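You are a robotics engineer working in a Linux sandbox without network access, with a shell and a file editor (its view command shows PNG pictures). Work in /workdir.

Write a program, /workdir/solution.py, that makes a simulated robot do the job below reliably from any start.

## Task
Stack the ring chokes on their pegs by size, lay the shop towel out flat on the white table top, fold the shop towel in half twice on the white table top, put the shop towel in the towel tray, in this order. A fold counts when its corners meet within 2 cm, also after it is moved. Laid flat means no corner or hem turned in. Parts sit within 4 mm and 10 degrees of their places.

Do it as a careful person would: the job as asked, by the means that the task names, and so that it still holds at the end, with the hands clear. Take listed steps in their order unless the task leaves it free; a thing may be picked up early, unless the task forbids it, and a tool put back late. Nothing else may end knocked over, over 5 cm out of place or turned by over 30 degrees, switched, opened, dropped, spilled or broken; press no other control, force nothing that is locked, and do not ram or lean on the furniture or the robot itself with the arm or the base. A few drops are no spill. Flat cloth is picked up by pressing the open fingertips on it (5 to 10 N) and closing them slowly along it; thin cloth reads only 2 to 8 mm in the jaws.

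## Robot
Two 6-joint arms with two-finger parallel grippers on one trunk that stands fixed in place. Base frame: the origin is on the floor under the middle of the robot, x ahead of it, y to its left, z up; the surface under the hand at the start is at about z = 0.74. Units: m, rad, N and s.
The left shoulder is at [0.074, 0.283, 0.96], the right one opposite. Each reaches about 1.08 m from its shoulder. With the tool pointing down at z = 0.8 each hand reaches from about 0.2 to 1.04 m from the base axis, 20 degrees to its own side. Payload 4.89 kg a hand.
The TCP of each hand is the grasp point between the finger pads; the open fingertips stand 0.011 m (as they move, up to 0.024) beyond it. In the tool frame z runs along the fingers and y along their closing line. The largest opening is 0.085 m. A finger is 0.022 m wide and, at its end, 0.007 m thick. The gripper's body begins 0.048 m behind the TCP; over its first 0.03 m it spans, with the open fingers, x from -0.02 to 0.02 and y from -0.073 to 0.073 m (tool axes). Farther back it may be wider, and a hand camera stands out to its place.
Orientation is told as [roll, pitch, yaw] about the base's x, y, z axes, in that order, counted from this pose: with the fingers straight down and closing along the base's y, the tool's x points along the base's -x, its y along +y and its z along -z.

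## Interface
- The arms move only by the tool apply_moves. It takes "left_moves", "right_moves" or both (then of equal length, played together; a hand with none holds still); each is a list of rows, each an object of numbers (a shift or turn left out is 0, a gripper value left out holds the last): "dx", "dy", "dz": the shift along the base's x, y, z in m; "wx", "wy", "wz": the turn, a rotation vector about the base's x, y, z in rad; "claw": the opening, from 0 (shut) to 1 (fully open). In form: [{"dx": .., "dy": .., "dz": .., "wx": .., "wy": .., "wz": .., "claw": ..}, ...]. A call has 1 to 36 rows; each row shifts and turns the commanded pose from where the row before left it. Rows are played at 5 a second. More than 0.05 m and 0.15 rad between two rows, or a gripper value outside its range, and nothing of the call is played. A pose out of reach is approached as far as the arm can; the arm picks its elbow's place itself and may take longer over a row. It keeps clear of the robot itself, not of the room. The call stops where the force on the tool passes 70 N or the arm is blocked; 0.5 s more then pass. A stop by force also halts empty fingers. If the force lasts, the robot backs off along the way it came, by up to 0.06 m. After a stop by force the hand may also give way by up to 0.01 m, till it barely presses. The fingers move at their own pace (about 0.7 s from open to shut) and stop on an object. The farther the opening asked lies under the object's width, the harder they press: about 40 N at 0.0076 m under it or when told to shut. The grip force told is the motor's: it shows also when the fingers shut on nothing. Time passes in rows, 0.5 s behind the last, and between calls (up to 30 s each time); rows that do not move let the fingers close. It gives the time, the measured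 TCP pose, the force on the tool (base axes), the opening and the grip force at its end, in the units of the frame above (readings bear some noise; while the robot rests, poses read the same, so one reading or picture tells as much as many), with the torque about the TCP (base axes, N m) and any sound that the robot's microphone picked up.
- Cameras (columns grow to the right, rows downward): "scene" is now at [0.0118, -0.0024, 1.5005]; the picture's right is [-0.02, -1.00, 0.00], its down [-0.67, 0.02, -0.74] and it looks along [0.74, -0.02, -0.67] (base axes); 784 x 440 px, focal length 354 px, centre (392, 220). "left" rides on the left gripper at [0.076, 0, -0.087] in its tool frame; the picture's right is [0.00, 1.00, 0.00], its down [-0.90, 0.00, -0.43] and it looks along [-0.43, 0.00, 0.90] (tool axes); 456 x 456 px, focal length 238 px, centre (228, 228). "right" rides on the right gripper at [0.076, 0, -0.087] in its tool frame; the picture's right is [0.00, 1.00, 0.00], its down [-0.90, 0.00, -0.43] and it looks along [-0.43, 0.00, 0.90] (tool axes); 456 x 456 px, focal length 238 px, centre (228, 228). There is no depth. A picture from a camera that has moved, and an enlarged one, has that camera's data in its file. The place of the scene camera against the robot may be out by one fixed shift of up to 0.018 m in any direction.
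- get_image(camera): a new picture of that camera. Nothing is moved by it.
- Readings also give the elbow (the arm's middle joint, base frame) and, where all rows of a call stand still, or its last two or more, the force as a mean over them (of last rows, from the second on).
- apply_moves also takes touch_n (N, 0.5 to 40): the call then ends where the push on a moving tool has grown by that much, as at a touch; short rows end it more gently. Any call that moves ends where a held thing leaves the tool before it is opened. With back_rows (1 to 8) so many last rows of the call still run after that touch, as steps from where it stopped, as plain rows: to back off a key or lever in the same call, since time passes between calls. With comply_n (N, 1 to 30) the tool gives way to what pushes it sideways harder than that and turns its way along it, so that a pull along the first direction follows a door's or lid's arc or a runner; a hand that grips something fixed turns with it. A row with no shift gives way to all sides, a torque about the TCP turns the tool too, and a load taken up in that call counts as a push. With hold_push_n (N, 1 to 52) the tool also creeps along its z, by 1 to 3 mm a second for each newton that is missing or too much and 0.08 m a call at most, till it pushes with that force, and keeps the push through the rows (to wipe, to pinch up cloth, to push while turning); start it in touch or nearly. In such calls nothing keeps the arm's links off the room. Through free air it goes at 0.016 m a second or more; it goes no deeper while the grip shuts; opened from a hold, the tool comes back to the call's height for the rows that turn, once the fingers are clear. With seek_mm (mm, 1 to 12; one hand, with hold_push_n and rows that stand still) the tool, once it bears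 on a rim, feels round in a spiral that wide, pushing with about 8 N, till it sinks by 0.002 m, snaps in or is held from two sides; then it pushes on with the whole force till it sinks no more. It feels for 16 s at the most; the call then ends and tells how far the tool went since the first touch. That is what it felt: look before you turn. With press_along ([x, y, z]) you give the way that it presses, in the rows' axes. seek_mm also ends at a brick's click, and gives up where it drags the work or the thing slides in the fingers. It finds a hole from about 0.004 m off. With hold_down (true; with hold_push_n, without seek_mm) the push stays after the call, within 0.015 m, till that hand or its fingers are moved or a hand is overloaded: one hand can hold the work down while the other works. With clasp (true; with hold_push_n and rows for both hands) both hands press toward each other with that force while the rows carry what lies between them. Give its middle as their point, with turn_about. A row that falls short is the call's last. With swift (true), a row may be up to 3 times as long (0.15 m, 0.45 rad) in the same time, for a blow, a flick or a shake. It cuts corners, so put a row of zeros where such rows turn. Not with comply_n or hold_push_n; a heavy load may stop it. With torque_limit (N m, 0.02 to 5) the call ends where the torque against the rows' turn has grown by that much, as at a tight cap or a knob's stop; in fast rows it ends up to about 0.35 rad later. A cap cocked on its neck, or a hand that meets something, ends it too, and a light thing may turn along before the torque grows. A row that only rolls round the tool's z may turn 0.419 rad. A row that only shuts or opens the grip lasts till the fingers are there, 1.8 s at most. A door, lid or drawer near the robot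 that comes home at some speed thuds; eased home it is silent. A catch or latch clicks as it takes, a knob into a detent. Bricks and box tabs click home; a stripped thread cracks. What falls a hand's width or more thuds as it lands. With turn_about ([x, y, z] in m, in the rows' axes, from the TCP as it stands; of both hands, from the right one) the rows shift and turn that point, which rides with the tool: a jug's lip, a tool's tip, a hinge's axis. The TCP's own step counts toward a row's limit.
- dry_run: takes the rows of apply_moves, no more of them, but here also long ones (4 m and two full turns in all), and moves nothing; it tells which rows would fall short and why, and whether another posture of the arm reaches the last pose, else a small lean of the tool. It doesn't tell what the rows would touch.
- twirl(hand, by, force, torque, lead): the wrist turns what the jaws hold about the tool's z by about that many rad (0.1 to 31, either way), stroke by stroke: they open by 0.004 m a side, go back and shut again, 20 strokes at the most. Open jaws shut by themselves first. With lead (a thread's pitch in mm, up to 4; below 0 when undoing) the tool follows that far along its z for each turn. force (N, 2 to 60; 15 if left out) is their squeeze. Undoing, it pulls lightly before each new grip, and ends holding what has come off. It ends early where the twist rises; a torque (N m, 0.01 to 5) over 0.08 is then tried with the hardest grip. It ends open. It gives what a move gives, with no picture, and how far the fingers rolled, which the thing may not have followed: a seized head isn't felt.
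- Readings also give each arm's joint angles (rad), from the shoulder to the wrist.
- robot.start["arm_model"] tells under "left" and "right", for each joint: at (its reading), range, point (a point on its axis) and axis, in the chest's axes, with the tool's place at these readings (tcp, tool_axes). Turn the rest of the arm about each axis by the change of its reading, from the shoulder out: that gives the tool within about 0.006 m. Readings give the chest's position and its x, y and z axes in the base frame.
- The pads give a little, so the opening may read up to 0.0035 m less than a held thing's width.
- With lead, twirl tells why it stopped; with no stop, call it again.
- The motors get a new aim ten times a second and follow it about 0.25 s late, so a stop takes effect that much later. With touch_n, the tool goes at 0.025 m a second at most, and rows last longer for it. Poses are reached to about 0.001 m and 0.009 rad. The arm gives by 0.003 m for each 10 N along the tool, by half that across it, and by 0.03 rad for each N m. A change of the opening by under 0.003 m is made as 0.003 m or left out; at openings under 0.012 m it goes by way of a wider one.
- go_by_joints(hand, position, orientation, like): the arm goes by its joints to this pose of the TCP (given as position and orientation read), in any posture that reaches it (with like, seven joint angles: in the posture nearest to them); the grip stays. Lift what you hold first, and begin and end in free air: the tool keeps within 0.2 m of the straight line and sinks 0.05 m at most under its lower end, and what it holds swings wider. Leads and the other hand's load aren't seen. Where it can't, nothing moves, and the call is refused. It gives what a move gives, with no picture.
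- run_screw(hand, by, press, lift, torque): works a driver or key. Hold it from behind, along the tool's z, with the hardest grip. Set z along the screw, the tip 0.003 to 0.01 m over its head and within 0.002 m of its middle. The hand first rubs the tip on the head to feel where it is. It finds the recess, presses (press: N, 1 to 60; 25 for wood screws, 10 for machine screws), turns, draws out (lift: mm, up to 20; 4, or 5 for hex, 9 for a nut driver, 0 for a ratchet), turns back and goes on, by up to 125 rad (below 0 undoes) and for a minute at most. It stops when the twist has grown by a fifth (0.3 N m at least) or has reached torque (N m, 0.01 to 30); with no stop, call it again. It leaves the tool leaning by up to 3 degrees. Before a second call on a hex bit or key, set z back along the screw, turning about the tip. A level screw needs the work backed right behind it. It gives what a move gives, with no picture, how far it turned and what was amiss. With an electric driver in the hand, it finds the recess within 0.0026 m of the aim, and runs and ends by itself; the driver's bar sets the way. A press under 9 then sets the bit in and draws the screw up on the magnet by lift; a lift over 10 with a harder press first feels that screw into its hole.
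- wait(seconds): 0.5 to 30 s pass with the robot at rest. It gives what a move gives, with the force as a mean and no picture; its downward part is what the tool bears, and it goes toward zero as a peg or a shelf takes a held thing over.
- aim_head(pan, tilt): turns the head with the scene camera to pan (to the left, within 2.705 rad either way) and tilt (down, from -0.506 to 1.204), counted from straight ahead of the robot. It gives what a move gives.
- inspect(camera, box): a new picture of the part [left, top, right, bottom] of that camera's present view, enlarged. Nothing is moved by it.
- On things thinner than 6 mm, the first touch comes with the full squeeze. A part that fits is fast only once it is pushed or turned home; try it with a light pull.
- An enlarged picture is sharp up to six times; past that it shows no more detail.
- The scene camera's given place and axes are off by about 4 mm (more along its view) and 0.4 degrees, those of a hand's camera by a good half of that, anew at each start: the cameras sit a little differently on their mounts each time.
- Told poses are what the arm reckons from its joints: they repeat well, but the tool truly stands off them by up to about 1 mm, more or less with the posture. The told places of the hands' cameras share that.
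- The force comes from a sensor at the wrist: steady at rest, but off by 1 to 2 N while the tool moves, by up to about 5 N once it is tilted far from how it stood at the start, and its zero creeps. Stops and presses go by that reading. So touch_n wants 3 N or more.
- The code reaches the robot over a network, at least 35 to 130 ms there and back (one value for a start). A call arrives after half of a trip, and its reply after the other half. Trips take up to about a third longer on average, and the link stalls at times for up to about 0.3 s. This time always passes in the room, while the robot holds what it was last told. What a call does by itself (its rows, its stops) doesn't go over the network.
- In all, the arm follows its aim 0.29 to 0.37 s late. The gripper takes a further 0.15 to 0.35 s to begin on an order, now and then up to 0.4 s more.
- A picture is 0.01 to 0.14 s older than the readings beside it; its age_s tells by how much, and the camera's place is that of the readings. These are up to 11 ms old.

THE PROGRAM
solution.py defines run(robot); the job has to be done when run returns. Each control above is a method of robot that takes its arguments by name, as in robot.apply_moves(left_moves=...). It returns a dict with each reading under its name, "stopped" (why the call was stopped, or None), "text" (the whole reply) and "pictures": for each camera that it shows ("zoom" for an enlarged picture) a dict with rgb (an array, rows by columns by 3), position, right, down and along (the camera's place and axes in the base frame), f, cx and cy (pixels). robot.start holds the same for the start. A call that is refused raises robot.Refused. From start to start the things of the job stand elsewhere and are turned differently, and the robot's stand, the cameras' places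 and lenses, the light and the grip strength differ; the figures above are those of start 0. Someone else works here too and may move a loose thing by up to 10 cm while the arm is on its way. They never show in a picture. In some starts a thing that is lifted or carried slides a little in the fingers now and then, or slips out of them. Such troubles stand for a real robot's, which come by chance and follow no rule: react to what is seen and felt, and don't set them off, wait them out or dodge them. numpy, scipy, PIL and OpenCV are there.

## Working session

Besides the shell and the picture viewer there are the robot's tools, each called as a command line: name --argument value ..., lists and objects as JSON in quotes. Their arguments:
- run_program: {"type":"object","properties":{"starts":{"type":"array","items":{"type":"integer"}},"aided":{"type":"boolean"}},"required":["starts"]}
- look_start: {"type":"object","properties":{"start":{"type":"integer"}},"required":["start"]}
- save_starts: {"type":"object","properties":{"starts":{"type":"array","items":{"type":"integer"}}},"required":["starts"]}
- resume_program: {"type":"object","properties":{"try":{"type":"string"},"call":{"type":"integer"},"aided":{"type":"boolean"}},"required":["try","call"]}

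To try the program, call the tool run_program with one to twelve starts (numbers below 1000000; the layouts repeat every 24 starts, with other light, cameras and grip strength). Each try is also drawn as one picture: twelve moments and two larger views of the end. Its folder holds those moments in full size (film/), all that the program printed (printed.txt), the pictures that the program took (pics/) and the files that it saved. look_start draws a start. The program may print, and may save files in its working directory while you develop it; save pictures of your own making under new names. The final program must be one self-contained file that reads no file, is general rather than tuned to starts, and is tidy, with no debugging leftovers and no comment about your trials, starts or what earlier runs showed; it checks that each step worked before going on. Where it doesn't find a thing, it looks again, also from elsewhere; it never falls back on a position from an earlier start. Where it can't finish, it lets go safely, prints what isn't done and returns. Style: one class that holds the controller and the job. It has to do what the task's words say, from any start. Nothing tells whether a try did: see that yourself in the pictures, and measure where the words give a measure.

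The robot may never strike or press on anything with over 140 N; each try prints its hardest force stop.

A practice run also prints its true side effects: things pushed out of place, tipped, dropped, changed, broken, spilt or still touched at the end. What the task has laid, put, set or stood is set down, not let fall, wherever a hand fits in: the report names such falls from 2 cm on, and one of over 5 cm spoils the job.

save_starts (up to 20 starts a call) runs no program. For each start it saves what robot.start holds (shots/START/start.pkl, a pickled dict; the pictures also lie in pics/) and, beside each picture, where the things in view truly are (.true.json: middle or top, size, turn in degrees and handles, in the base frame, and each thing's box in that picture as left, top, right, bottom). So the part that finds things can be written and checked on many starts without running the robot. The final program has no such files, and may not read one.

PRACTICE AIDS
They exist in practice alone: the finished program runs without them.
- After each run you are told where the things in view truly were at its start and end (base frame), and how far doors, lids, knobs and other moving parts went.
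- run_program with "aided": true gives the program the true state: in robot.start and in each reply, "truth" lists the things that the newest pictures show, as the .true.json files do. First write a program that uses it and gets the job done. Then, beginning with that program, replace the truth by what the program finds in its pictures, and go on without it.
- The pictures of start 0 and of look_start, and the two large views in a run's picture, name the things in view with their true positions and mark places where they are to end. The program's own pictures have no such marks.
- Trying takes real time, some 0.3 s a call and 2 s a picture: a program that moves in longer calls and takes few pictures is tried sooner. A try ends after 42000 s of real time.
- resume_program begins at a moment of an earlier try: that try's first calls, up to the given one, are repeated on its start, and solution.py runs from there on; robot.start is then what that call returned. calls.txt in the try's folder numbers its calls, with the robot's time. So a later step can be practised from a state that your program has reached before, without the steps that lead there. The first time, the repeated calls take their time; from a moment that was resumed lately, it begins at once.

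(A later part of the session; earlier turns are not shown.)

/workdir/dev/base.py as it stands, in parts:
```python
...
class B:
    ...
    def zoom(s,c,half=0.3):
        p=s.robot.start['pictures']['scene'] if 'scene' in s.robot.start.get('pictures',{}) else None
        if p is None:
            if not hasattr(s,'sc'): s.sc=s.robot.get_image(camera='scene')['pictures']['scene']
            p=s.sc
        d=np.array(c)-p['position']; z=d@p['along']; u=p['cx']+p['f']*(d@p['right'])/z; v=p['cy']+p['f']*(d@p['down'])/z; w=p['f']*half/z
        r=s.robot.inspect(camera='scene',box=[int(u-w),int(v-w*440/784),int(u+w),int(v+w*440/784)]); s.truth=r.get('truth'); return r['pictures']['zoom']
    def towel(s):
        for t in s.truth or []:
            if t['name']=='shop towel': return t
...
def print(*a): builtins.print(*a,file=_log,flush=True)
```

View /workdir/dev/v.png

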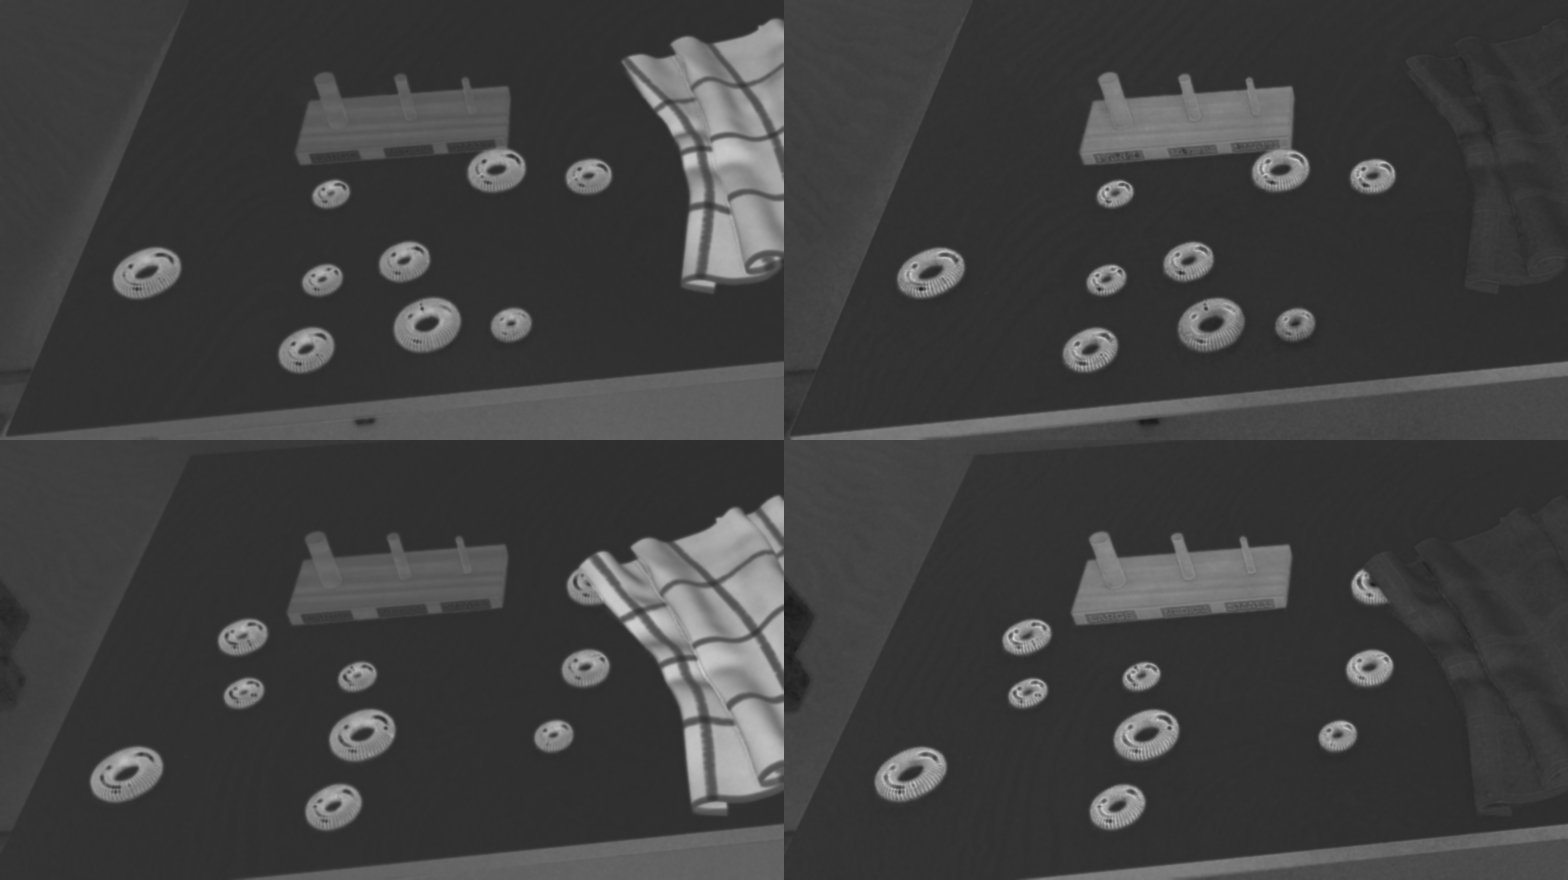

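```bash
cd /workdir
cat > dev/p_head.py <<'E'
"""Stack the ring chokes on their pegs, lay the shop towel flat, fold it twice, put it in the tray.

A pose is (x, y, z, yaw, lean_x, lean_y): the TCP, the turn about the vertical, and the lean of
the fingers away from straight down, as a horizontal vector whose length is the angle.
Pictures are read by colour relative to the white table top, which cancels shadows and casts.
"""
from types import SimpleNamespace

import cv2
import numpy as np
from scipy import ndimage, optimize
from scipy.spatial.transform import Rotation

HANDS = ("left", "right")
ROW_KEYS = ("dx", "dy", "dz", "wx", "wy", "wz")
PARK = {"left": (0.50, 0.42, 1.02, 0, 0, 0), "right": (0.46, -0.55, 1.02, 0, 0, 0)}
FULL_OPENING = 0.085
TIP = 0.024                                    # shut fingertips beyond the TCP
TABLE_HEIGHT = 0.74                            # first guess; it is measured by touch
BOARD_THICKNESS = 0.018
CHOKE_NAMES = ("small", "medium", "large")
CHOKE_RADIUS = (0.0173, 0.0222, 0.0274)
CHOKE_HEIGHT = (0.013, 0.016, 0.018)
TOWEL_LENGTH, TOWEL_WIDTH = 0.455, 0.34


def unit(v):
    return np.asarray(v, float) / np.linalg.norm(v)


def heading(angle):
    return np.array([np.cos(angle), np.sin(angle)])


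def bearing(v):
    return np.arctan2(v[1], v[0])


def left_of(v):
    return np.array([-v[1], v[0]])


def gap(a, b):
    return float(np.linalg.norm(np.subtract(a, b)))


def disc(radius):
    size = 2 * int(round(radius)) + 1
    return cv2.getStructuringElement(cv2.MORPH_ELLIPSE, (size, size))


def morph(mask, operation, radius):
    return cv2.morphologyEx(mask.astype(np.uint8), operation, disc(radius)) > 0


def blobs(mask, least=1):
    """The connected parts of a mask with at least so many cells, largest first."""
    labels, _ = ndimage.label(mask)
    sizes = np.bincount(labels.ravel())[1:]
    return [labels == i + 1 for i in np.argsort(-sizes) if sizes[i] >= least]


def turn_of(pose):
    return Rotation.from_rotvec([pose[5], -pose[4], 0]) * Rotation.from_rotvec([0, 0, pose[3]])


def finger_axis(pose):
    return turn_of(pose).apply([0, 0, -1])


def tip_length(opening):
    """How far the fingertips stand beyond the TCP at an opening."""
    return TIP - 0.057 + np.sqrt(0.057 ** 2 - (opening / 2 - 0.0065) ** 2)


def pose_at(point, yaw, lean=(0, 0), beyond=TIP):
    """The pose that puts the spot `beyond` the TCP at a point."""
    pose = np.r_[point, yaw, lean].astype(float)
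    pose[:3] -= beyond * finger_axis(pose)
    return pose


def project(pic, points):
    local = (np.asarray(points) - pic.position) @ pic.axes.T
    return pic.centre + pic.f * local[..., :2] / np.maximum(local[..., 2:], 1e-3)


def rays(pic, pixels):
    local = (np.asarray(pixels, float) - pic.centre) / pic.f
    return local @ pic.axes[:2] + pic.axes[2]


def on_level(pic, pixels, z):
    """Where the rays through some pixels meet the height z."""
    ray = rays(pic, pixels)
    return pic.position + ray * (z - pic.position[2]) / np.minimum(ray[..., 2:], -1e-3)


def read(image, pixels):
    """An image's values at a 2-D array of pixels; NaN outside of it."""
    return cv2.remap(image.astype(np.float32), (pixels - 0.5).astype(np.float32), None,
                     cv2.INTER_LINEAR, borderValue=(np.nan,) * 4)


def top_view(pic, middle, half, z, cell):
    """A picture's colours redrawn on a level grid, whose first index runs along x."""
    counts = np.round(np.broadcast_to(half, 2) / cell).astype(int)
    steps = [np.arange(-n, n + 1) * cell for n in counts]
    xy = np.stack(np.meshgrid(*steps, indexing="ij"), -1) + np.asarray(middle)[:2]
    colours = read(pic.colours, project(pic, np.dstack([xy, np.full(xy.shape[:2], z)])))
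    return SimpleNamespace(xy=xy, cell=cell, colours=colours)


def cell_values(view, grid, points):
    """The values of a top view's grid at some points."""
    index = (np.asarray(points)[..., :2] - view.xy[0, 0]) / view.cell
    return ndimage.map_coordinates(grid.astype(float), np.moveaxis(np.atleast_2d(index), -1, 0),
                                   order=1, mode="nearest")


def is_table(colours, tolerance=0.06):
    return (np.hypot(colours[..., 0], colours[..., 1]) < tolerance) & (colours[..., 2] > -0.95)


def is_copper(colours):
    return (colours[..., 0] > 0.31) & (colours[..., 1] > 0.22)


def is_wood(colours):
    red, yellow = colours[..., 0], colours[..., 1]
    return (yellow > 0.16) & (red > 0.06) & (red < 0.85 * yellow) & (red < 0.31)


def is_red(colours):
    return (colours[..., 0] > 0.33) & (colours[..., 1] < 0.3 * colours[..., 0])


def is_blue(colours):
    return (colours[..., 0] < -0.11) & (colours[..., 1] < -0.11)


E
cat > dev/p_core.py <<'E'
class Job:
    def __init__(self, robot):
        self.robot = robot
        self.now = robot.start
        self.table_z = TABLE_HEIGHT
        self.table = None                      # (near, right) and (far, left) corner of the top
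        self.mount = {camera: np.zeros(6) for camera in HANDS + ("scene",)}
        self.white = {}
        self.scene = robot.start["pictures"]["scene"]
        self.hand_view = {hand: self.camera_in_tool(hand) for hand in HANDS}
        self.overview = None
        self.pegs = None
        self.board = None

    # ---------------------------------------------------------------- moving

    def pose(self, hand):
        turn = Rotation.from_euler("xyz", self.now[f"{hand}_orientation"])
        axis = turn.apply([0, 0, -1])
        lean = axis[:2] * np.arccos(np.clip(-axis[2], -1, 1)) / max(np.hypot(*axis[:2]), 1e-9)
        yaw = (turn_of(np.r_[0, 0, 0, 0, lean]).inv() * turn).as_rotvec()[2]
        return np.r_[self.now[f"{hand}_position"], yaw, lean]

    def opening(self, hand):
        return self.now[f"{hand}_gripper_width"]

    def force(self, hand):
        return np.array(self.now[f"{hand}_force"])

    def play(self, rows, **options):
        """Play rows for one or both hands; returns why they were stopped, or None."""
        for first in range(0, max(map(len, rows.values())), 36):
            calls = {f"{hand}_moves": part[first:first + 36] for hand, part in rows.items()}
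            self.now = self.robot.apply_moves(**calls, **options)
            if self.now["stopped"]:
                return self.now["stopped"]
        return None

    def move(self, paths, step=0.048, opening=None, rest=1, **options):
        """Lead the hands together through their poses; returns why they were stopped, or None."""
        legs = {hand: np.vstack([self.pose(hand), path]) for hand, path in paths.items()}
        spans = np.array([np.diff(leg, axis=0) for leg in legs.values()])
        turns = np.abs(spans[..., 3]) + np.linalg.norm(spans[..., 4:], axis=-1)
        needed = np.maximum(np.linalg.norm(spans[..., :3], axis=-1) / step, turns / 0.145)
        marks = np.r_[0, np.cumsum(np.maximum(np.ceil(needed.max(axis=0)), 1))]
        rows = {}
        for hand, leg in legs.items():
            poses = np.array([np.interp(np.arange(marks[-1] + 1), marks, part) for part in leg.T]).T
            shifts = [np.r_[b[:3] - a[:3], (turn_of(b) * turn_of(a).inv()).as_rotvec()]
                      for a, b in zip(poses, poses[1:])] + [np.zeros(6)] * rest
            rows[hand] = [dict(zip(ROW_KEYS, map(float, shift))) for shift in shifts]
            if opening is not None:
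                rows[hand][0]["claw"] = min(1.0, opening / FULL_OPENING)
        return self.play(rows, **options)

    def grip(self, hands, opening):
        return self.play({hand: [{"claw": min(1.0, opening / FULL_OPENING)}] for hand in hands})

    def shifted(self, hand, shift):
        return self.pose(hand) + np.r_[shift, 0, 0, 0]

    def settle_at(self, hand, pose):
        """Bring the hand exactly to a pose that it is already close to."""
        for _ in range(3):
            if gap(self.pose(hand)[:3], pose[:3]) < 0.0004:
                break
            self.move({hand: [pose]})

    def spare_reach(self, hand, pose):
        """How much farther the arm could stretch at a pose; below zero it is out of reach."""
        model = self.robot.start["arm_model"][hand]
        points, normal = np.array(model["point"]), unit(model["axis"][1])
        links = np.diff(points[[1, 3, 4]], axis=0)
        arm = np.linalg.norm(links - np.outer(links @ normal, normal), axis=1).sum()
        sideways = (points[5] - points[0]) @ normal
        axis = finger_axis(pose)
        wrist = pose[:3] - (points[5][2] - model["tcp"][2]) * axis
        wrist = wrist - self.robot.start["chest position"] - points[0]
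        plane = bearing(wrist) - np.arcsin(sideways / np.hypot(*wrist[:2]))
        normal = np.r_[left_of(heading(plane)), 0]
        wrist = wrist - sideways * normal - gap(points[6][:2], points[5][:2]) * unit(np.cross(axis, normal))
        return arm - 0.003 - np.linalg.norm(wrist)

    def outward(self, hand, point):
        return unit(np.asarray(point)[:2] - self.robot.start["arm_model"][hand]["point"][0][:2])

    def within_reach(self, hand, pose, direction=None):
        """The pose, leaned about the fingertips just enough to be reached; None if it can't be."""
        pose = np.asarray(pose, float)
        tip = pose[:3] + TIP * finger_axis(pose)
        direction = self.outward(hand, tip) if direction is None else direction
        for angle in np.arange(0, 0.9, 0.03):
            leaned = pose_at(tip, pose[3], pose[4:] + angle * direction)
            if self.spare_reach(hand, leaned) > 0:
                return leaned
        return None

    def travel(self, goals, opening=None, height=0.10):
        """Go to poses by way of a safe height of the fingertips over the table."""
        paths = {}
        for hand, goal in goals.items():
            ends = np.array([self.pose(hand), goal], float)
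            ends[:, 2] = np.maximum(ends[:, 2], self.table_z + height + TIP)
            ends = [self.within_reach(hand, end) for end in ends]
            if any(end is None for end in ends):
                raise RuntimeError(f"{np.round(goal[:3], 2)} is out of the {hand} hand's reach")
            paths[hand] = ends + [goal]
        return self.move(paths, opening=opening)

    def park(self, hands=HANDS):
        away = {hand: PARK[hand] for hand in hands if gap(self.pose(hand), PARK[hand]) > 0.02}
        if away:
            self.travel(away)

    # ---------------------------------------------------------------- looking

    def camera_in_tool(self, hand):
        told = self.robot.start["pictures"][hand]
        back = Rotation.from_euler("xyz", self.robot.start[f"{hand}_orientation"]).inv()
        return SimpleNamespace(
            position=back.apply(told["position"] - np.array(self.robot.start[f"{hand}_position"])),
            axes=back.apply([told["right"], told["down"], told["along"]]),
            f=told["f"], centre=np.array([told["cx"], told["cy"]]), shape=told["rgb"].shape)

    @staticmethod
    def mounted(told, mount):
        """A picture's camera, corrected by a shift and a turn in its own axes."""
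        axes = np.array([told["right"], told["down"], told["along"]])
        return SimpleNamespace(position=told["position"] + mount[:3] @ axes,
                               axes=Rotation.from_rotvec(mount[3:]).as_matrix() @ axes,
                               f=told["f"], centre=np.array([told["cx"], told["cy"]]), told=told)

    def develop(self, camera, told):
        """A picture with its corrected camera and its (red, yellow, light) relative to the table."""
        pic = self.mounted(told, self.mount[camera])
        logs = np.log(told["rgb"].astype(np.float32) + 4)
        colours = np.dstack([logs[..., 0] - logs[..., 1], logs[..., 1] - logs[..., 2], logs.max(axis=2)])
        colours = cv2.GaussianBlur(colours, (0, 0), 1.0)
        pixels = np.stack(np.meshgrid(*(np.arange(0, n, 3) for n in colours.shape[1::-1])), -1)
        spots = on_level(pic, pixels, self.table_z)[..., :2]
        low, high = self.table if self.table is not None else ((0.6, -0.5), (1.1, 0.5))
        seen = colours[::3, ::3][((spots > low) & (spots < high)).all(axis=-1)]
        white = self.white.get(camera, np.array([0.1, 0.1, 4.7]))
        near = np.hypot(*(seen[:, :2] - white[:2]).T) < (0.05 if camera in self.white else 0.2)
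        seen = seen[near & (seen[:, 2] > white[2] - 0.6)]
        if len(seen) > 1000:
            counts, reds, yellows = np.histogram2d(seen[:, 0], seen[:, 1], bins=24)
            i, j = np.unravel_index(ndimage.gaussian_filter(counts, 1).argmax(), counts.shape)
            white = np.median(seen[np.hypot(seen[:, 0] - reds[i], seen[:, 1] - yellows[j]) < 0.04], axis=0)
            self.white[camera] = white
        pic.colours = colours - white.astype(np.float32)
        return pic

    def look(self, camera, points):
        """An enlarged picture of the part of a camera's view that holds some points."""
        if camera == "scene":
            lens, shape = self.mounted(self.scene, self.mount[camera]), self.scene["rgb"].shape
        else:
            fixed, pose = self.hand_view[camera], self.pose(camera)
            lens = SimpleNamespace(position=pose[:3] + turn_of(pose).apply(fixed.position), f=fixed.f,
                                   axes=turn_of(pose).apply(fixed.axes), centre=fixed.centre)
            shape = fixed.shape
        pixels, size = project(lens, points), np.array(shape[1::-1])
        span = size * np.clip((np.ptp(pixels, axis=0) / size).max(), 1 / 6, 1)
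        corner = np.clip((pixels.min(axis=0) + pixels.max(axis=0) - span) / 2, 0, size - span)
        reply = self.robot.inspect(camera=camera, box=[int(v) for v in np.r_[corner, corner + span]])
        return self.develop(camera, reply["pictures"]["zoom"])

    def look_around(self, camera, middle, half, z=None):
        corners = np.asarray(middle)[:2] + half * np.array([[1, 1], [1, -1], [-1, 1], [-1, -1]])
        return self.look(camera, np.c_[corners, np.full(4, self.table_z if z is None else z)])

    def find_table(self, pic):
        view = top_view(pic, (0.9, 0), (0.6, 1.1), self.table_z, 0.004)
        parts = blobs(morph(is_table(view.colours, 0.035), cv2.MORPH_OPEN, 4), 5000)
        if not parts:
            return None
        top = morph(parts[0], cv2.MORPH_CLOSE, 8)
        bounds = []
        for axis in (0, 1):
            values = np.ma.array(view.xy[..., axis], mask=~top)
            bounds.append([np.percentile(values.min(axis=axis).compressed(), 35),
                           np.percentile(values.max(axis=axis).compressed(), 65)])
        return np.array(bounds).T

    def face_table(self):
        """Turn the head to the table and find the edges of its top."""
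        self.park()
        for pan in (0.0, -0.4, 0.4):
            self.now = self.robot.aim_head(pan=pan, tilt=0.75)
            self.now = self.robot.wait(seconds=0.5)
            self.scene = self.robot.get_image(camera="scene")["pictures"]["scene"]
            self.table = self.find_table(self.develop("scene", self.scene))
            if self.table is not None:
                return
        raise RuntimeError("the white table top was not found")

    def survey(self):
        """With the hands out of the way, a top view of the whole table."""
        self.park()
        middle, half = self.table.mean(axis=0), np.ptp(self.table, axis=0) / 2
        pic = self.look_around("scene", middle, half)
        self.overview = self.table_view(pic, middle, half, self.table_z + 0.008, 0.002)
        return pic

    def table_view(self, pic, middle, half, z, cell):
        """A top view in which all that lies beyond the table's edges is blank."""
        view = top_view(pic, middle, half, z, cell)
        below = on_level(pic, project(pic, np.dstack([view.xy, np.full(view.xy.shape[:2], z)])), self.table_z)
        inside = (below[..., :2] > self.table[0] + 0.004) & (below[..., :2] < self.table[1] - 0.004)
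        view.colours[~inside.all(axis=-1)] = np.nan
        return view

    def free_spot(self, hand, near, radius):
        """The bare spot of the table nearest to a point that the hand reaches with ease."""
        view = self.overview
        room = ndimage.distance_transform_edt(np.pad(is_table(view.colours), 1))[1:-1, 1:-1] * view.cell
        spots, room = view.xy[::4, ::4].reshape(-1, 2), room[::4, ::4].ravel()
        cost = np.linalg.norm(spots - near[:2], axis=1) + 30 * np.maximum(radius - room, 0)
        for spot in spots[np.argsort(cost)]:
            beside_pegs = self.pegs and min(gap(spot, peg.xy) for peg in self.pegs) < 0.11
            if not beside_pegs and self.spare_reach(hand, np.r_[spot, self.table_z + 0.15, 0, 0, 0]) > 0.02:
                return spot
        raise RuntimeError("there is no free spot on the table")

    def feel_table(self, near):
        spot = self.free_spot("left", near, 0.06)
        self.travel({"left": pose_at(np.r_[spot, self.table_z + 0.03], 0)}, opening=0.02)
        if not self.move({"left": [self.shifted("left", (0, 0, -0.06))]}, step=0.004, touch_n=4):
            raise RuntimeError("the table was not felt where it was seen")
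        self.table_z = self.pose("left")[2] - tip_length(self.opening("left")) + 0.0003

E
cat > dev/p_rings.py <<'E'
    # ---------------------------------------------------------------- finding chokes and pegs

    @staticmethod
    def choke_outline(pic, centre, size):
        """The pixels of the outer outline of a level choke."""
        tube = CHOKE_HEIGHT[size] / 2
        out = np.c_[heading(np.linspace(0, 2 * np.pi, 48, endpoint=False)).T, np.zeros(48)]
        core = centre + (CHOKE_RADIUS[size] - tube) * out
        sight = core - pic.position
        slope = np.arctan2((sight * out).sum(axis=1), -sight[:, 2])
        return project(pic, core + tube * (np.cos(slope)[:, None] * out + np.outer(np.sin(slope), [0, 0, 1])))

    def fit_choke(self, pic, centre, size, search=0.006):
        """Shift a level choke till its outline lies on the edge of the copper in a picture."""
        copper = cv2.GaussianBlur(morph(is_copper(pic.colours), cv2.MORPH_CLOSE, 3).astype(np.float32), (0, 0), 1)
        centre = np.array(centre, float)
        scale = pic.f / ((centre - pic.position) @ pic.axes[2])
        for reach in (search, search / 2, 0.002):
            outline = self.choke_outline(pic, centre, size)
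            normals = (np.roll(outline, 1, axis=0) - np.roll(outline, -1, axis=0))[:, ::-1] * (1, -1)
            normals /= np.linalg.norm(normals, axis=1, keepdims=True)
            normals *= np.sign((normals[0] * (outline[0] - outline.mean(axis=0))).sum())
            steps = np.linspace(-reach, reach, 25) * scale
            profile = read(copper, outline[:, None] + normals[:, None] * steps[:, None])
            good = (profile[:, :3].mean(axis=1) > 0.7) & (profile[:, -3:].mean(axis=1) < 0.3)
            if good.sum() < 10:
                return SimpleNamespace(centre=centre, size=size, quality=0.0)
            offsets = (profile[good].mean(axis=1) - 0.5) * 2 * reach
            slopes = [((self.choke_outline(pic, centre + 1e-4 * axis, size) - outline) * normals).sum(axis=1)
                      for axis in np.eye(3)[:2]]
            design = np.c_[np.transpose(slopes)[good] / (1e-4 * scale), np.ones(good.sum())]
            weights = np.ones(len(offsets))
            for _ in range(5):
                change = np.linalg.lstsq(np.vstack([design * weights[:, None], np.eye(3) * 0.3]),
                                         np.r_[offsets * weights, 0, 0, 0], rcond=None)[0]
                weights = 1 / np.hypot(1, (offsets - design @ change) / 0.0005)
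            centre[:2] += change[:2]
        fitting = np.abs(offsets - design @ change) < max(0.0008, 1 / scale)
        return SimpleNamespace(centre=centre, size=size, swell=change[2],
                               quality=fitting.sum() / len(outline) * (abs(change[2]) < 0.0018))

    def find_chokes(self, pic, view):
        """The chokes that lie loose in a top view. One that is partly hidden has a low quality."""
        copper = morph(morph(is_copper(view.colours), cv2.MORPH_CLOSE, 0.003 / view.cell),
                       cv2.MORPH_OPEN, 0.002 / view.cell)
        depth = ndimage.distance_transform_edt(ndimage.binary_fill_holes(copper)) * view.cell
        chokes = []
        while depth.max() > 0.0055:
            spot = view.xy[np.unravel_index(ndimage.gaussian_filter(depth, 1).argmax(), depth.shape)]
            fits = [self.fit_choke(pic, np.r_[spot, self.table_z + height / 2], size)
                    for size, height in enumerate(CHOKE_HEIGHT)]
            choke = max(fits, key=lambda fit: fit.quality)
            if choke.quality < 0.3:
                choke.centre[:2] = spot
            depth[np.linalg.norm(view.xy - spot, axis=-1) < CHOKE_RADIUS[choke.size] + 0.008] = 0
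            if not self.on_peg(pic, choke.centre):
                chokes.append(choke)
        return chokes

    def on_peg(self, pic, point):
        """Whether a point of a picture is in line with one of the pegs."""
        heights = np.linspace(self.table_z + BOARD_THICKNESS, self.table_z + 0.075, 12)
        line = on_level(pic, project(pic, point), heights[:, None])[:, :2]
        return any(np.linalg.norm(line - peg.xy, axis=1).min() < CHOKE_RADIUS[size]
                   for size, peg in enumerate(self.pegs or []))

    def calibrate(self, scene_pic):
        """Correct the places of all three cameras from their pictures of the same chokes."""
        chokes = [choke for choke in self.find_chokes(scene_pic, self.overview) if choke.quality > 0.4]
        if len(chokes) < 3:
            return
        spots = np.array([choke.centre for choke in chokes])
        middle = spots[:, :2].mean(axis=0)
        pics = [("scene", scene_pic)]
        for hand, shift, height, yaw in (("left", (-0.04, -0.05), 0.20, 0.0), ("left", (0, 0.07), 0.15, 1.5),
                                         ("left", (0, -0.08), 0.18, -1.5), ("right", (-0.04, -0.14), 0.22, 0.0),
                                         ("right", (0, -0.15), 0.15, 1.5)):
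            goal = self.within_reach(hand, np.r_[middle + shift, self.table_z + height, yaw, 0, 0])
            self.park([other for other in HANDS if other != hand])
            self.travel({hand: goal}, opening=FULL_OPENING)
            pics.append((hand, self.look(hand, spots)))
        self.park(["right"])
        sightings = []
        for camera, pic in pics:
            view = self.table_view(pic, middle, 0.3, self.table_z + 0.008, 0.0015)
            for found in self.find_chokes(pic, view):
                index = np.linalg.norm(spots - found.centre, axis=1).argmin()
                if found.quality > 0.6 and found.size == chokes[index].size and gap(found.centre, spots[index]) < 0.04:
                    sightings.append((camera, pic.told, project(pic, found.centre), index))
        cameras = list(self.mount)
        spread = np.array([[0.012 if camera == "scene" else 0.003] * 3 + [0.006] * 3 for camera in cameras])

        def misfit(values):
            mounts, shifts = values[:18].reshape(3, 6), values[18:].reshape(-1, 2)
            errors = [(mounts / spread).ravel(), shifts.ravel() / 0.05]
            for camera, told, pixel, index in sightings:
                seen = on_level(self.mounted(told, mounts[cameras.index(camera)]), pixel, spots[index, 2])
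                errors.append((seen[:2] - spots[index, :2] - shifts[index]) / (0.001 if camera == "scene" else 0.0004))
            return np.concatenate(errors)

        solved = optimize.least_squares(misfit, np.zeros(18 + 2 * len(spots)), loss="soft_l1", x_scale=0.003)
        self.mount = dict(zip(cameras, solved.x[:18].reshape(3, 6)))

    def find_board(self, pic):
        """The peg board's middle and rough pegs, from the tips that stand out against the table."""
        view = self.table_view(pic, self.table.mean(axis=0), np.ptp(self.table, axis=0) / 2,
                               self.table_z + BOARD_THICKNESS, 0.001)
        parts = blobs(morph(is_wood(view.colours), cv2.MORPH_CLOSE, 2), 8000)
        if not parts:
            return None
        wood = ndimage.binary_fill_holes(parts[0])
        body = morph(wood, cv2.MORPH_OPEN, 18)
        corners = cv2.boxPoints(cv2.minAreaRect(view.xy[body].astype(np.float32))).astype(float)
        along = unit(max(corners[1] - corners[0], corners[2] - corners[1], key=np.linalg.norm))
        across = left_of(along) * np.sign(left_of(along) @ (corners[0] - pic.position[:2]))
        middle = corners.mean(axis=0)
        tips = wood & ((view.xy - middle) @ across > ((corners - middle) @ across).max() + 0.002)
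        sight = middle - pic.position[:2]
        middle = middle + across * BOARD_THICKNESS / 2 * (sight @ across) / (pic.position[2] - self.table_z)
        pegs = []
        for tip in blobs(tips, 15)[:3]:
            sight = unit(view.xy[tip].mean(axis=0) - pic.position[:2])
            xy = pic.position[:2] + sight * ((middle - pic.position[:2]) @ across) / (sight @ across)
            pegs.append(SimpleNamespace(xy=xy, radius=np.ptp(view.xy[tip] @ left_of(sight)) / 2))
        if len(pegs) < 3:
            return None
        return SimpleNamespace(middle=middle, across=across), sorted(pegs, key=lambda peg: peg.radius)

    def sight_peg(self, pic, peg):
        """A peg's tip against the table: the upright plane it stands in, its radius and its top."""
        sight = unit(peg.xy - pic.position[:2])
        sides, heights = np.arange(-80, 81) * 0.00025, self.table_z + np.arange(120, 420) * 0.00025
        points = np.zeros((len(heights), len(sides), 3))
        points[..., :2], points[..., 2] = peg.xy + np.outer(sides, left_of(sight)), heights[:, None]
        colours = read(pic.colours, project(pic, points))
        wood, bare = colours[..., 1] > 0.16, is_table(colours, 0.1)
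        widths = wood.sum(axis=1) * 0.00025
        flanked = bare[:, :12].all(axis=1) & bare[:, -12:].all(axis=1)
        flanked &= (wood & ~is_wood(colours)).sum(axis=1) < 0.5 * wood.sum(axis=1)
        rows = flanked & (widths > 0.002)
        if rows.sum() < 16:
            return None
        radius = np.percentile(widths[rows], 85) / 2
        full = rows & (widths > 1.6 * radius) & (widths < 2.2 * radius)
        xy = peg.xy + np.median((wood[full] @ sides) / wood[full].sum(axis=1)) * left_of(sight)
        end = heights[rows].max()
        top = end - radius * (pic.position[2] - end) / gap(xy, pic.position[:2])
        return SimpleNamespace(normal=left_of(sight), xy=xy, radius=radius, top=top)

    def find_pegs(self):
        """Find the board from afar, then each peg from several sides; the thinnest comes first."""
        found = self.find_board(self.survey())
        if found:
            found = self.find_board(self.look_around("scene", found[0].middle, 0.16)) or found
        for y in np.linspace(self.table[1, 1] - 0.2, self.table[0, 1] + 0.2, 4):
            if not found:
                hand = "left" if y > -0.1 else "right"
                self.park()
                self.travel({hand: pose_at((self.table[0, 0] + 0.1, y, self.table_z + 0.2), 0, (0.4, 0))})
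                found = self.find_board(self.look_around(hand, (self.table[:, 0].mean(), y), 0.3))
        if not found:
            raise RuntimeError("the peg board was not found")
        self.park(["right"])
        self.board, pegs = found
        pics = []
        for angle in (-0.6, 0.6, 0.0, -0.3, 0.3, -0.85, 0.85):
            yaw = bearing(self.board.across) + angle
            pose = np.r_[self.board.middle - 0.12 * heading(yaw), self.table_z + 0.115, yaw, 0, 0]
            self.travel({"left": pose}, opening=FULL_OPENING, height=0.09)
            pics.append(self.look("left", [np.r_[peg.xy + side * 0.03 * left_of(self.board.across), self.table_z + 0.06]
                                           for peg in pegs for side in (-1, 1)]))
            if len(pics) >= 3 and all([self.place_peg(peg, pics) for peg in pegs]):
                self.pegs = sorted(pegs, key=lambda peg: peg.radius)
                return
        raise RuntimeError("the pegs could not be measured")

    def place_peg(self, peg, pics):
        for _ in range(2):
            seen = [sighting for sighting in (self.sight_peg(pic, peg) for pic in pics) if sighting]
            normals = np.array([sighting.normal for sighting in seen])
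            if len(seen) < 2 or np.linalg.svd(normals)[1].min() < 0.4:
                return False
            offsets = np.array([sighting.normal @ sighting.xy for sighting in seen])
            peg.xy = np.linalg.lstsq(normals, offsets, rcond=None)[0]
            peg.radius = np.median([sighting.radius for sighting in seen])
            peg.top = np.median([sighting.top for sighting in seen])
        return np.abs(normals @ peg.xy - offsets).max() < 0.001

E
cat > dev/off.py <<'E'
import pickle, json, glob, numpy as np, cv2, types, sys
src=''.join(open(f'/workdir/dev/{p}.py').read() for p in('p_head','p_core','p_rings','p_towel') if glob.glob(f'/workdir/dev/{p}.py'))
exec(compile(src,'sol','exec'))
np.set_printoptions(precision=4,suppress=True,linewidth=160)
def told(f):
    c=json.load(open(f[:-4]+'.json')); c={k:(np.array(v) if isinstance(v,list) else v) for k,v in c.items()}; c['rgb']=cv2.imread(f)[...,::-1].copy(); return c
def job(s):
    return Job(types.SimpleNamespace(start=pickle.load(open(f'/workdir/shots/{s%24}/start.pkl','rb'))))
E
cat > dev/t1.py <<'E'
from off import *
import time
j=job(0)
for h,p in [('left',pose_at([.94,.09,.741],-1.57)),('left',pose_at([.94,.09,.741],-1.57,(0,-.26))),('right',pose_at([.95,-.35,.741],1.57))]: print(j.spare_reach(h,p))
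for s in (4,9,18,23,1):
    R=f'runs/007_start{s}'; j=job(s); T=[t for t in json.load(open(R+'/truth.json')) if 'choke' in t['name']]; TC=np.array([t['centre'] for t in T])
    F=sorted(glob.glob(R+'/pics/*zoom.png')); t0=time.time()
    j.table=j.find_table(j.develop('scene',told(sorted(glob.glob(R+'/pics/*scene.png'))[-1]))); print(s,j.table.ravel(),j.white)
    pic=j.develop('scene',told(F[0])); v=j.table_view(pic,j.table.mean(0),np.ptp(j.table,axis=0)/2,.748,.002)
    def rep(cs):
        o=[]
        for c in cs:
            i=np.linalg.norm(TC-c.centre,axis=1).argmin(); e=(c.centre-TC[i])[:2]*1000
            o.append(f"{T[i]['name'][0]}{'smL'[c.size]} q{c.quality:.2f} {e[0]:.1f},{e[1]:.1f} sw{getattr(c,'swell',0)*1000:.1f}")
        print('   ',' | '.join(o))
    rep(j.find_chokes(pic,v))
    for f in F[:2]:
        b=j.find_board(j.develop('scene',told(f))); print('   board',b and (b[0].middle,[(p.xy,round(p.radius,4)) for p in b[1]]))
    pic=j.develop('left',told(F[2]))
    for p in b[1]:
        q=j.sight_peg(pic,p); print('   peg',q and (q.xy,round(q.radius,4),round(q.top,4)),end='')
    print()
    for f in (F[5],F[9]):
        pic=j.develop('left',told(f)); v=j.table_view(pic,pic.position,.2,.748,.001); rep(j.find_chokes(pic,v))
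    for k,size in((7,0),(8,0),(11,2),(12,2)):
        pic=j.develop('left',told(F[k])); c=pic.position+0.076*unit(np.r_[pic.axes[2][:2],0]); c[2]-=0.087+(0.7664-0.7465 if size==0 else .7613-.749); f=j.fit_choke(pic,c,size); print('   hand',(f.centre-c)*1000,round(f.quality,2),round(getattr(f,'swell',0)*1000,1),end='')
    print(time.time()-t0)
E
PYTHONPATH=dev python3 dev/t1.py
```

```text
Traceback (most recent call last):
  File "/workdir/dev/t1.py", line 1, in <module>
    from off import *
  File "/workdir/dev/off.py", line 1, in <module>
    import pickle, json, glob, numpy as np, cv2, types, sys
ModuleNotFoundError: No module named 'cv2'
```

```bash
cd /workdir && ls && ls dev && wc -l dev/*.py
```

```text
dev
pics
runs
shots
solution.py
start0
base.py
cat.py
col.py
e1.py
e2.py
e3.py
e4.py
ik.py
kin.py
m0.png
m1.png
mont.py
off.py
p_core.py
p_head.py
p_rings.py
t1.py
v.png
v2.png
   77 dev/base.py
   13 dev/cat.py
   33 dev/col.py
   19 dev/e1.py
   26 dev/e2.py
   56 dev/e3.py
   33 dev/e4.py
   31 dev/ik.py
   27 dev/kin.py
   15 dev/mont.py
    8 dev/off.py
  232 dev/p_core.py
  141 dev/p_head.py
  188 dev/p_rings.py
   27 dev/t1.py
  926 total
```

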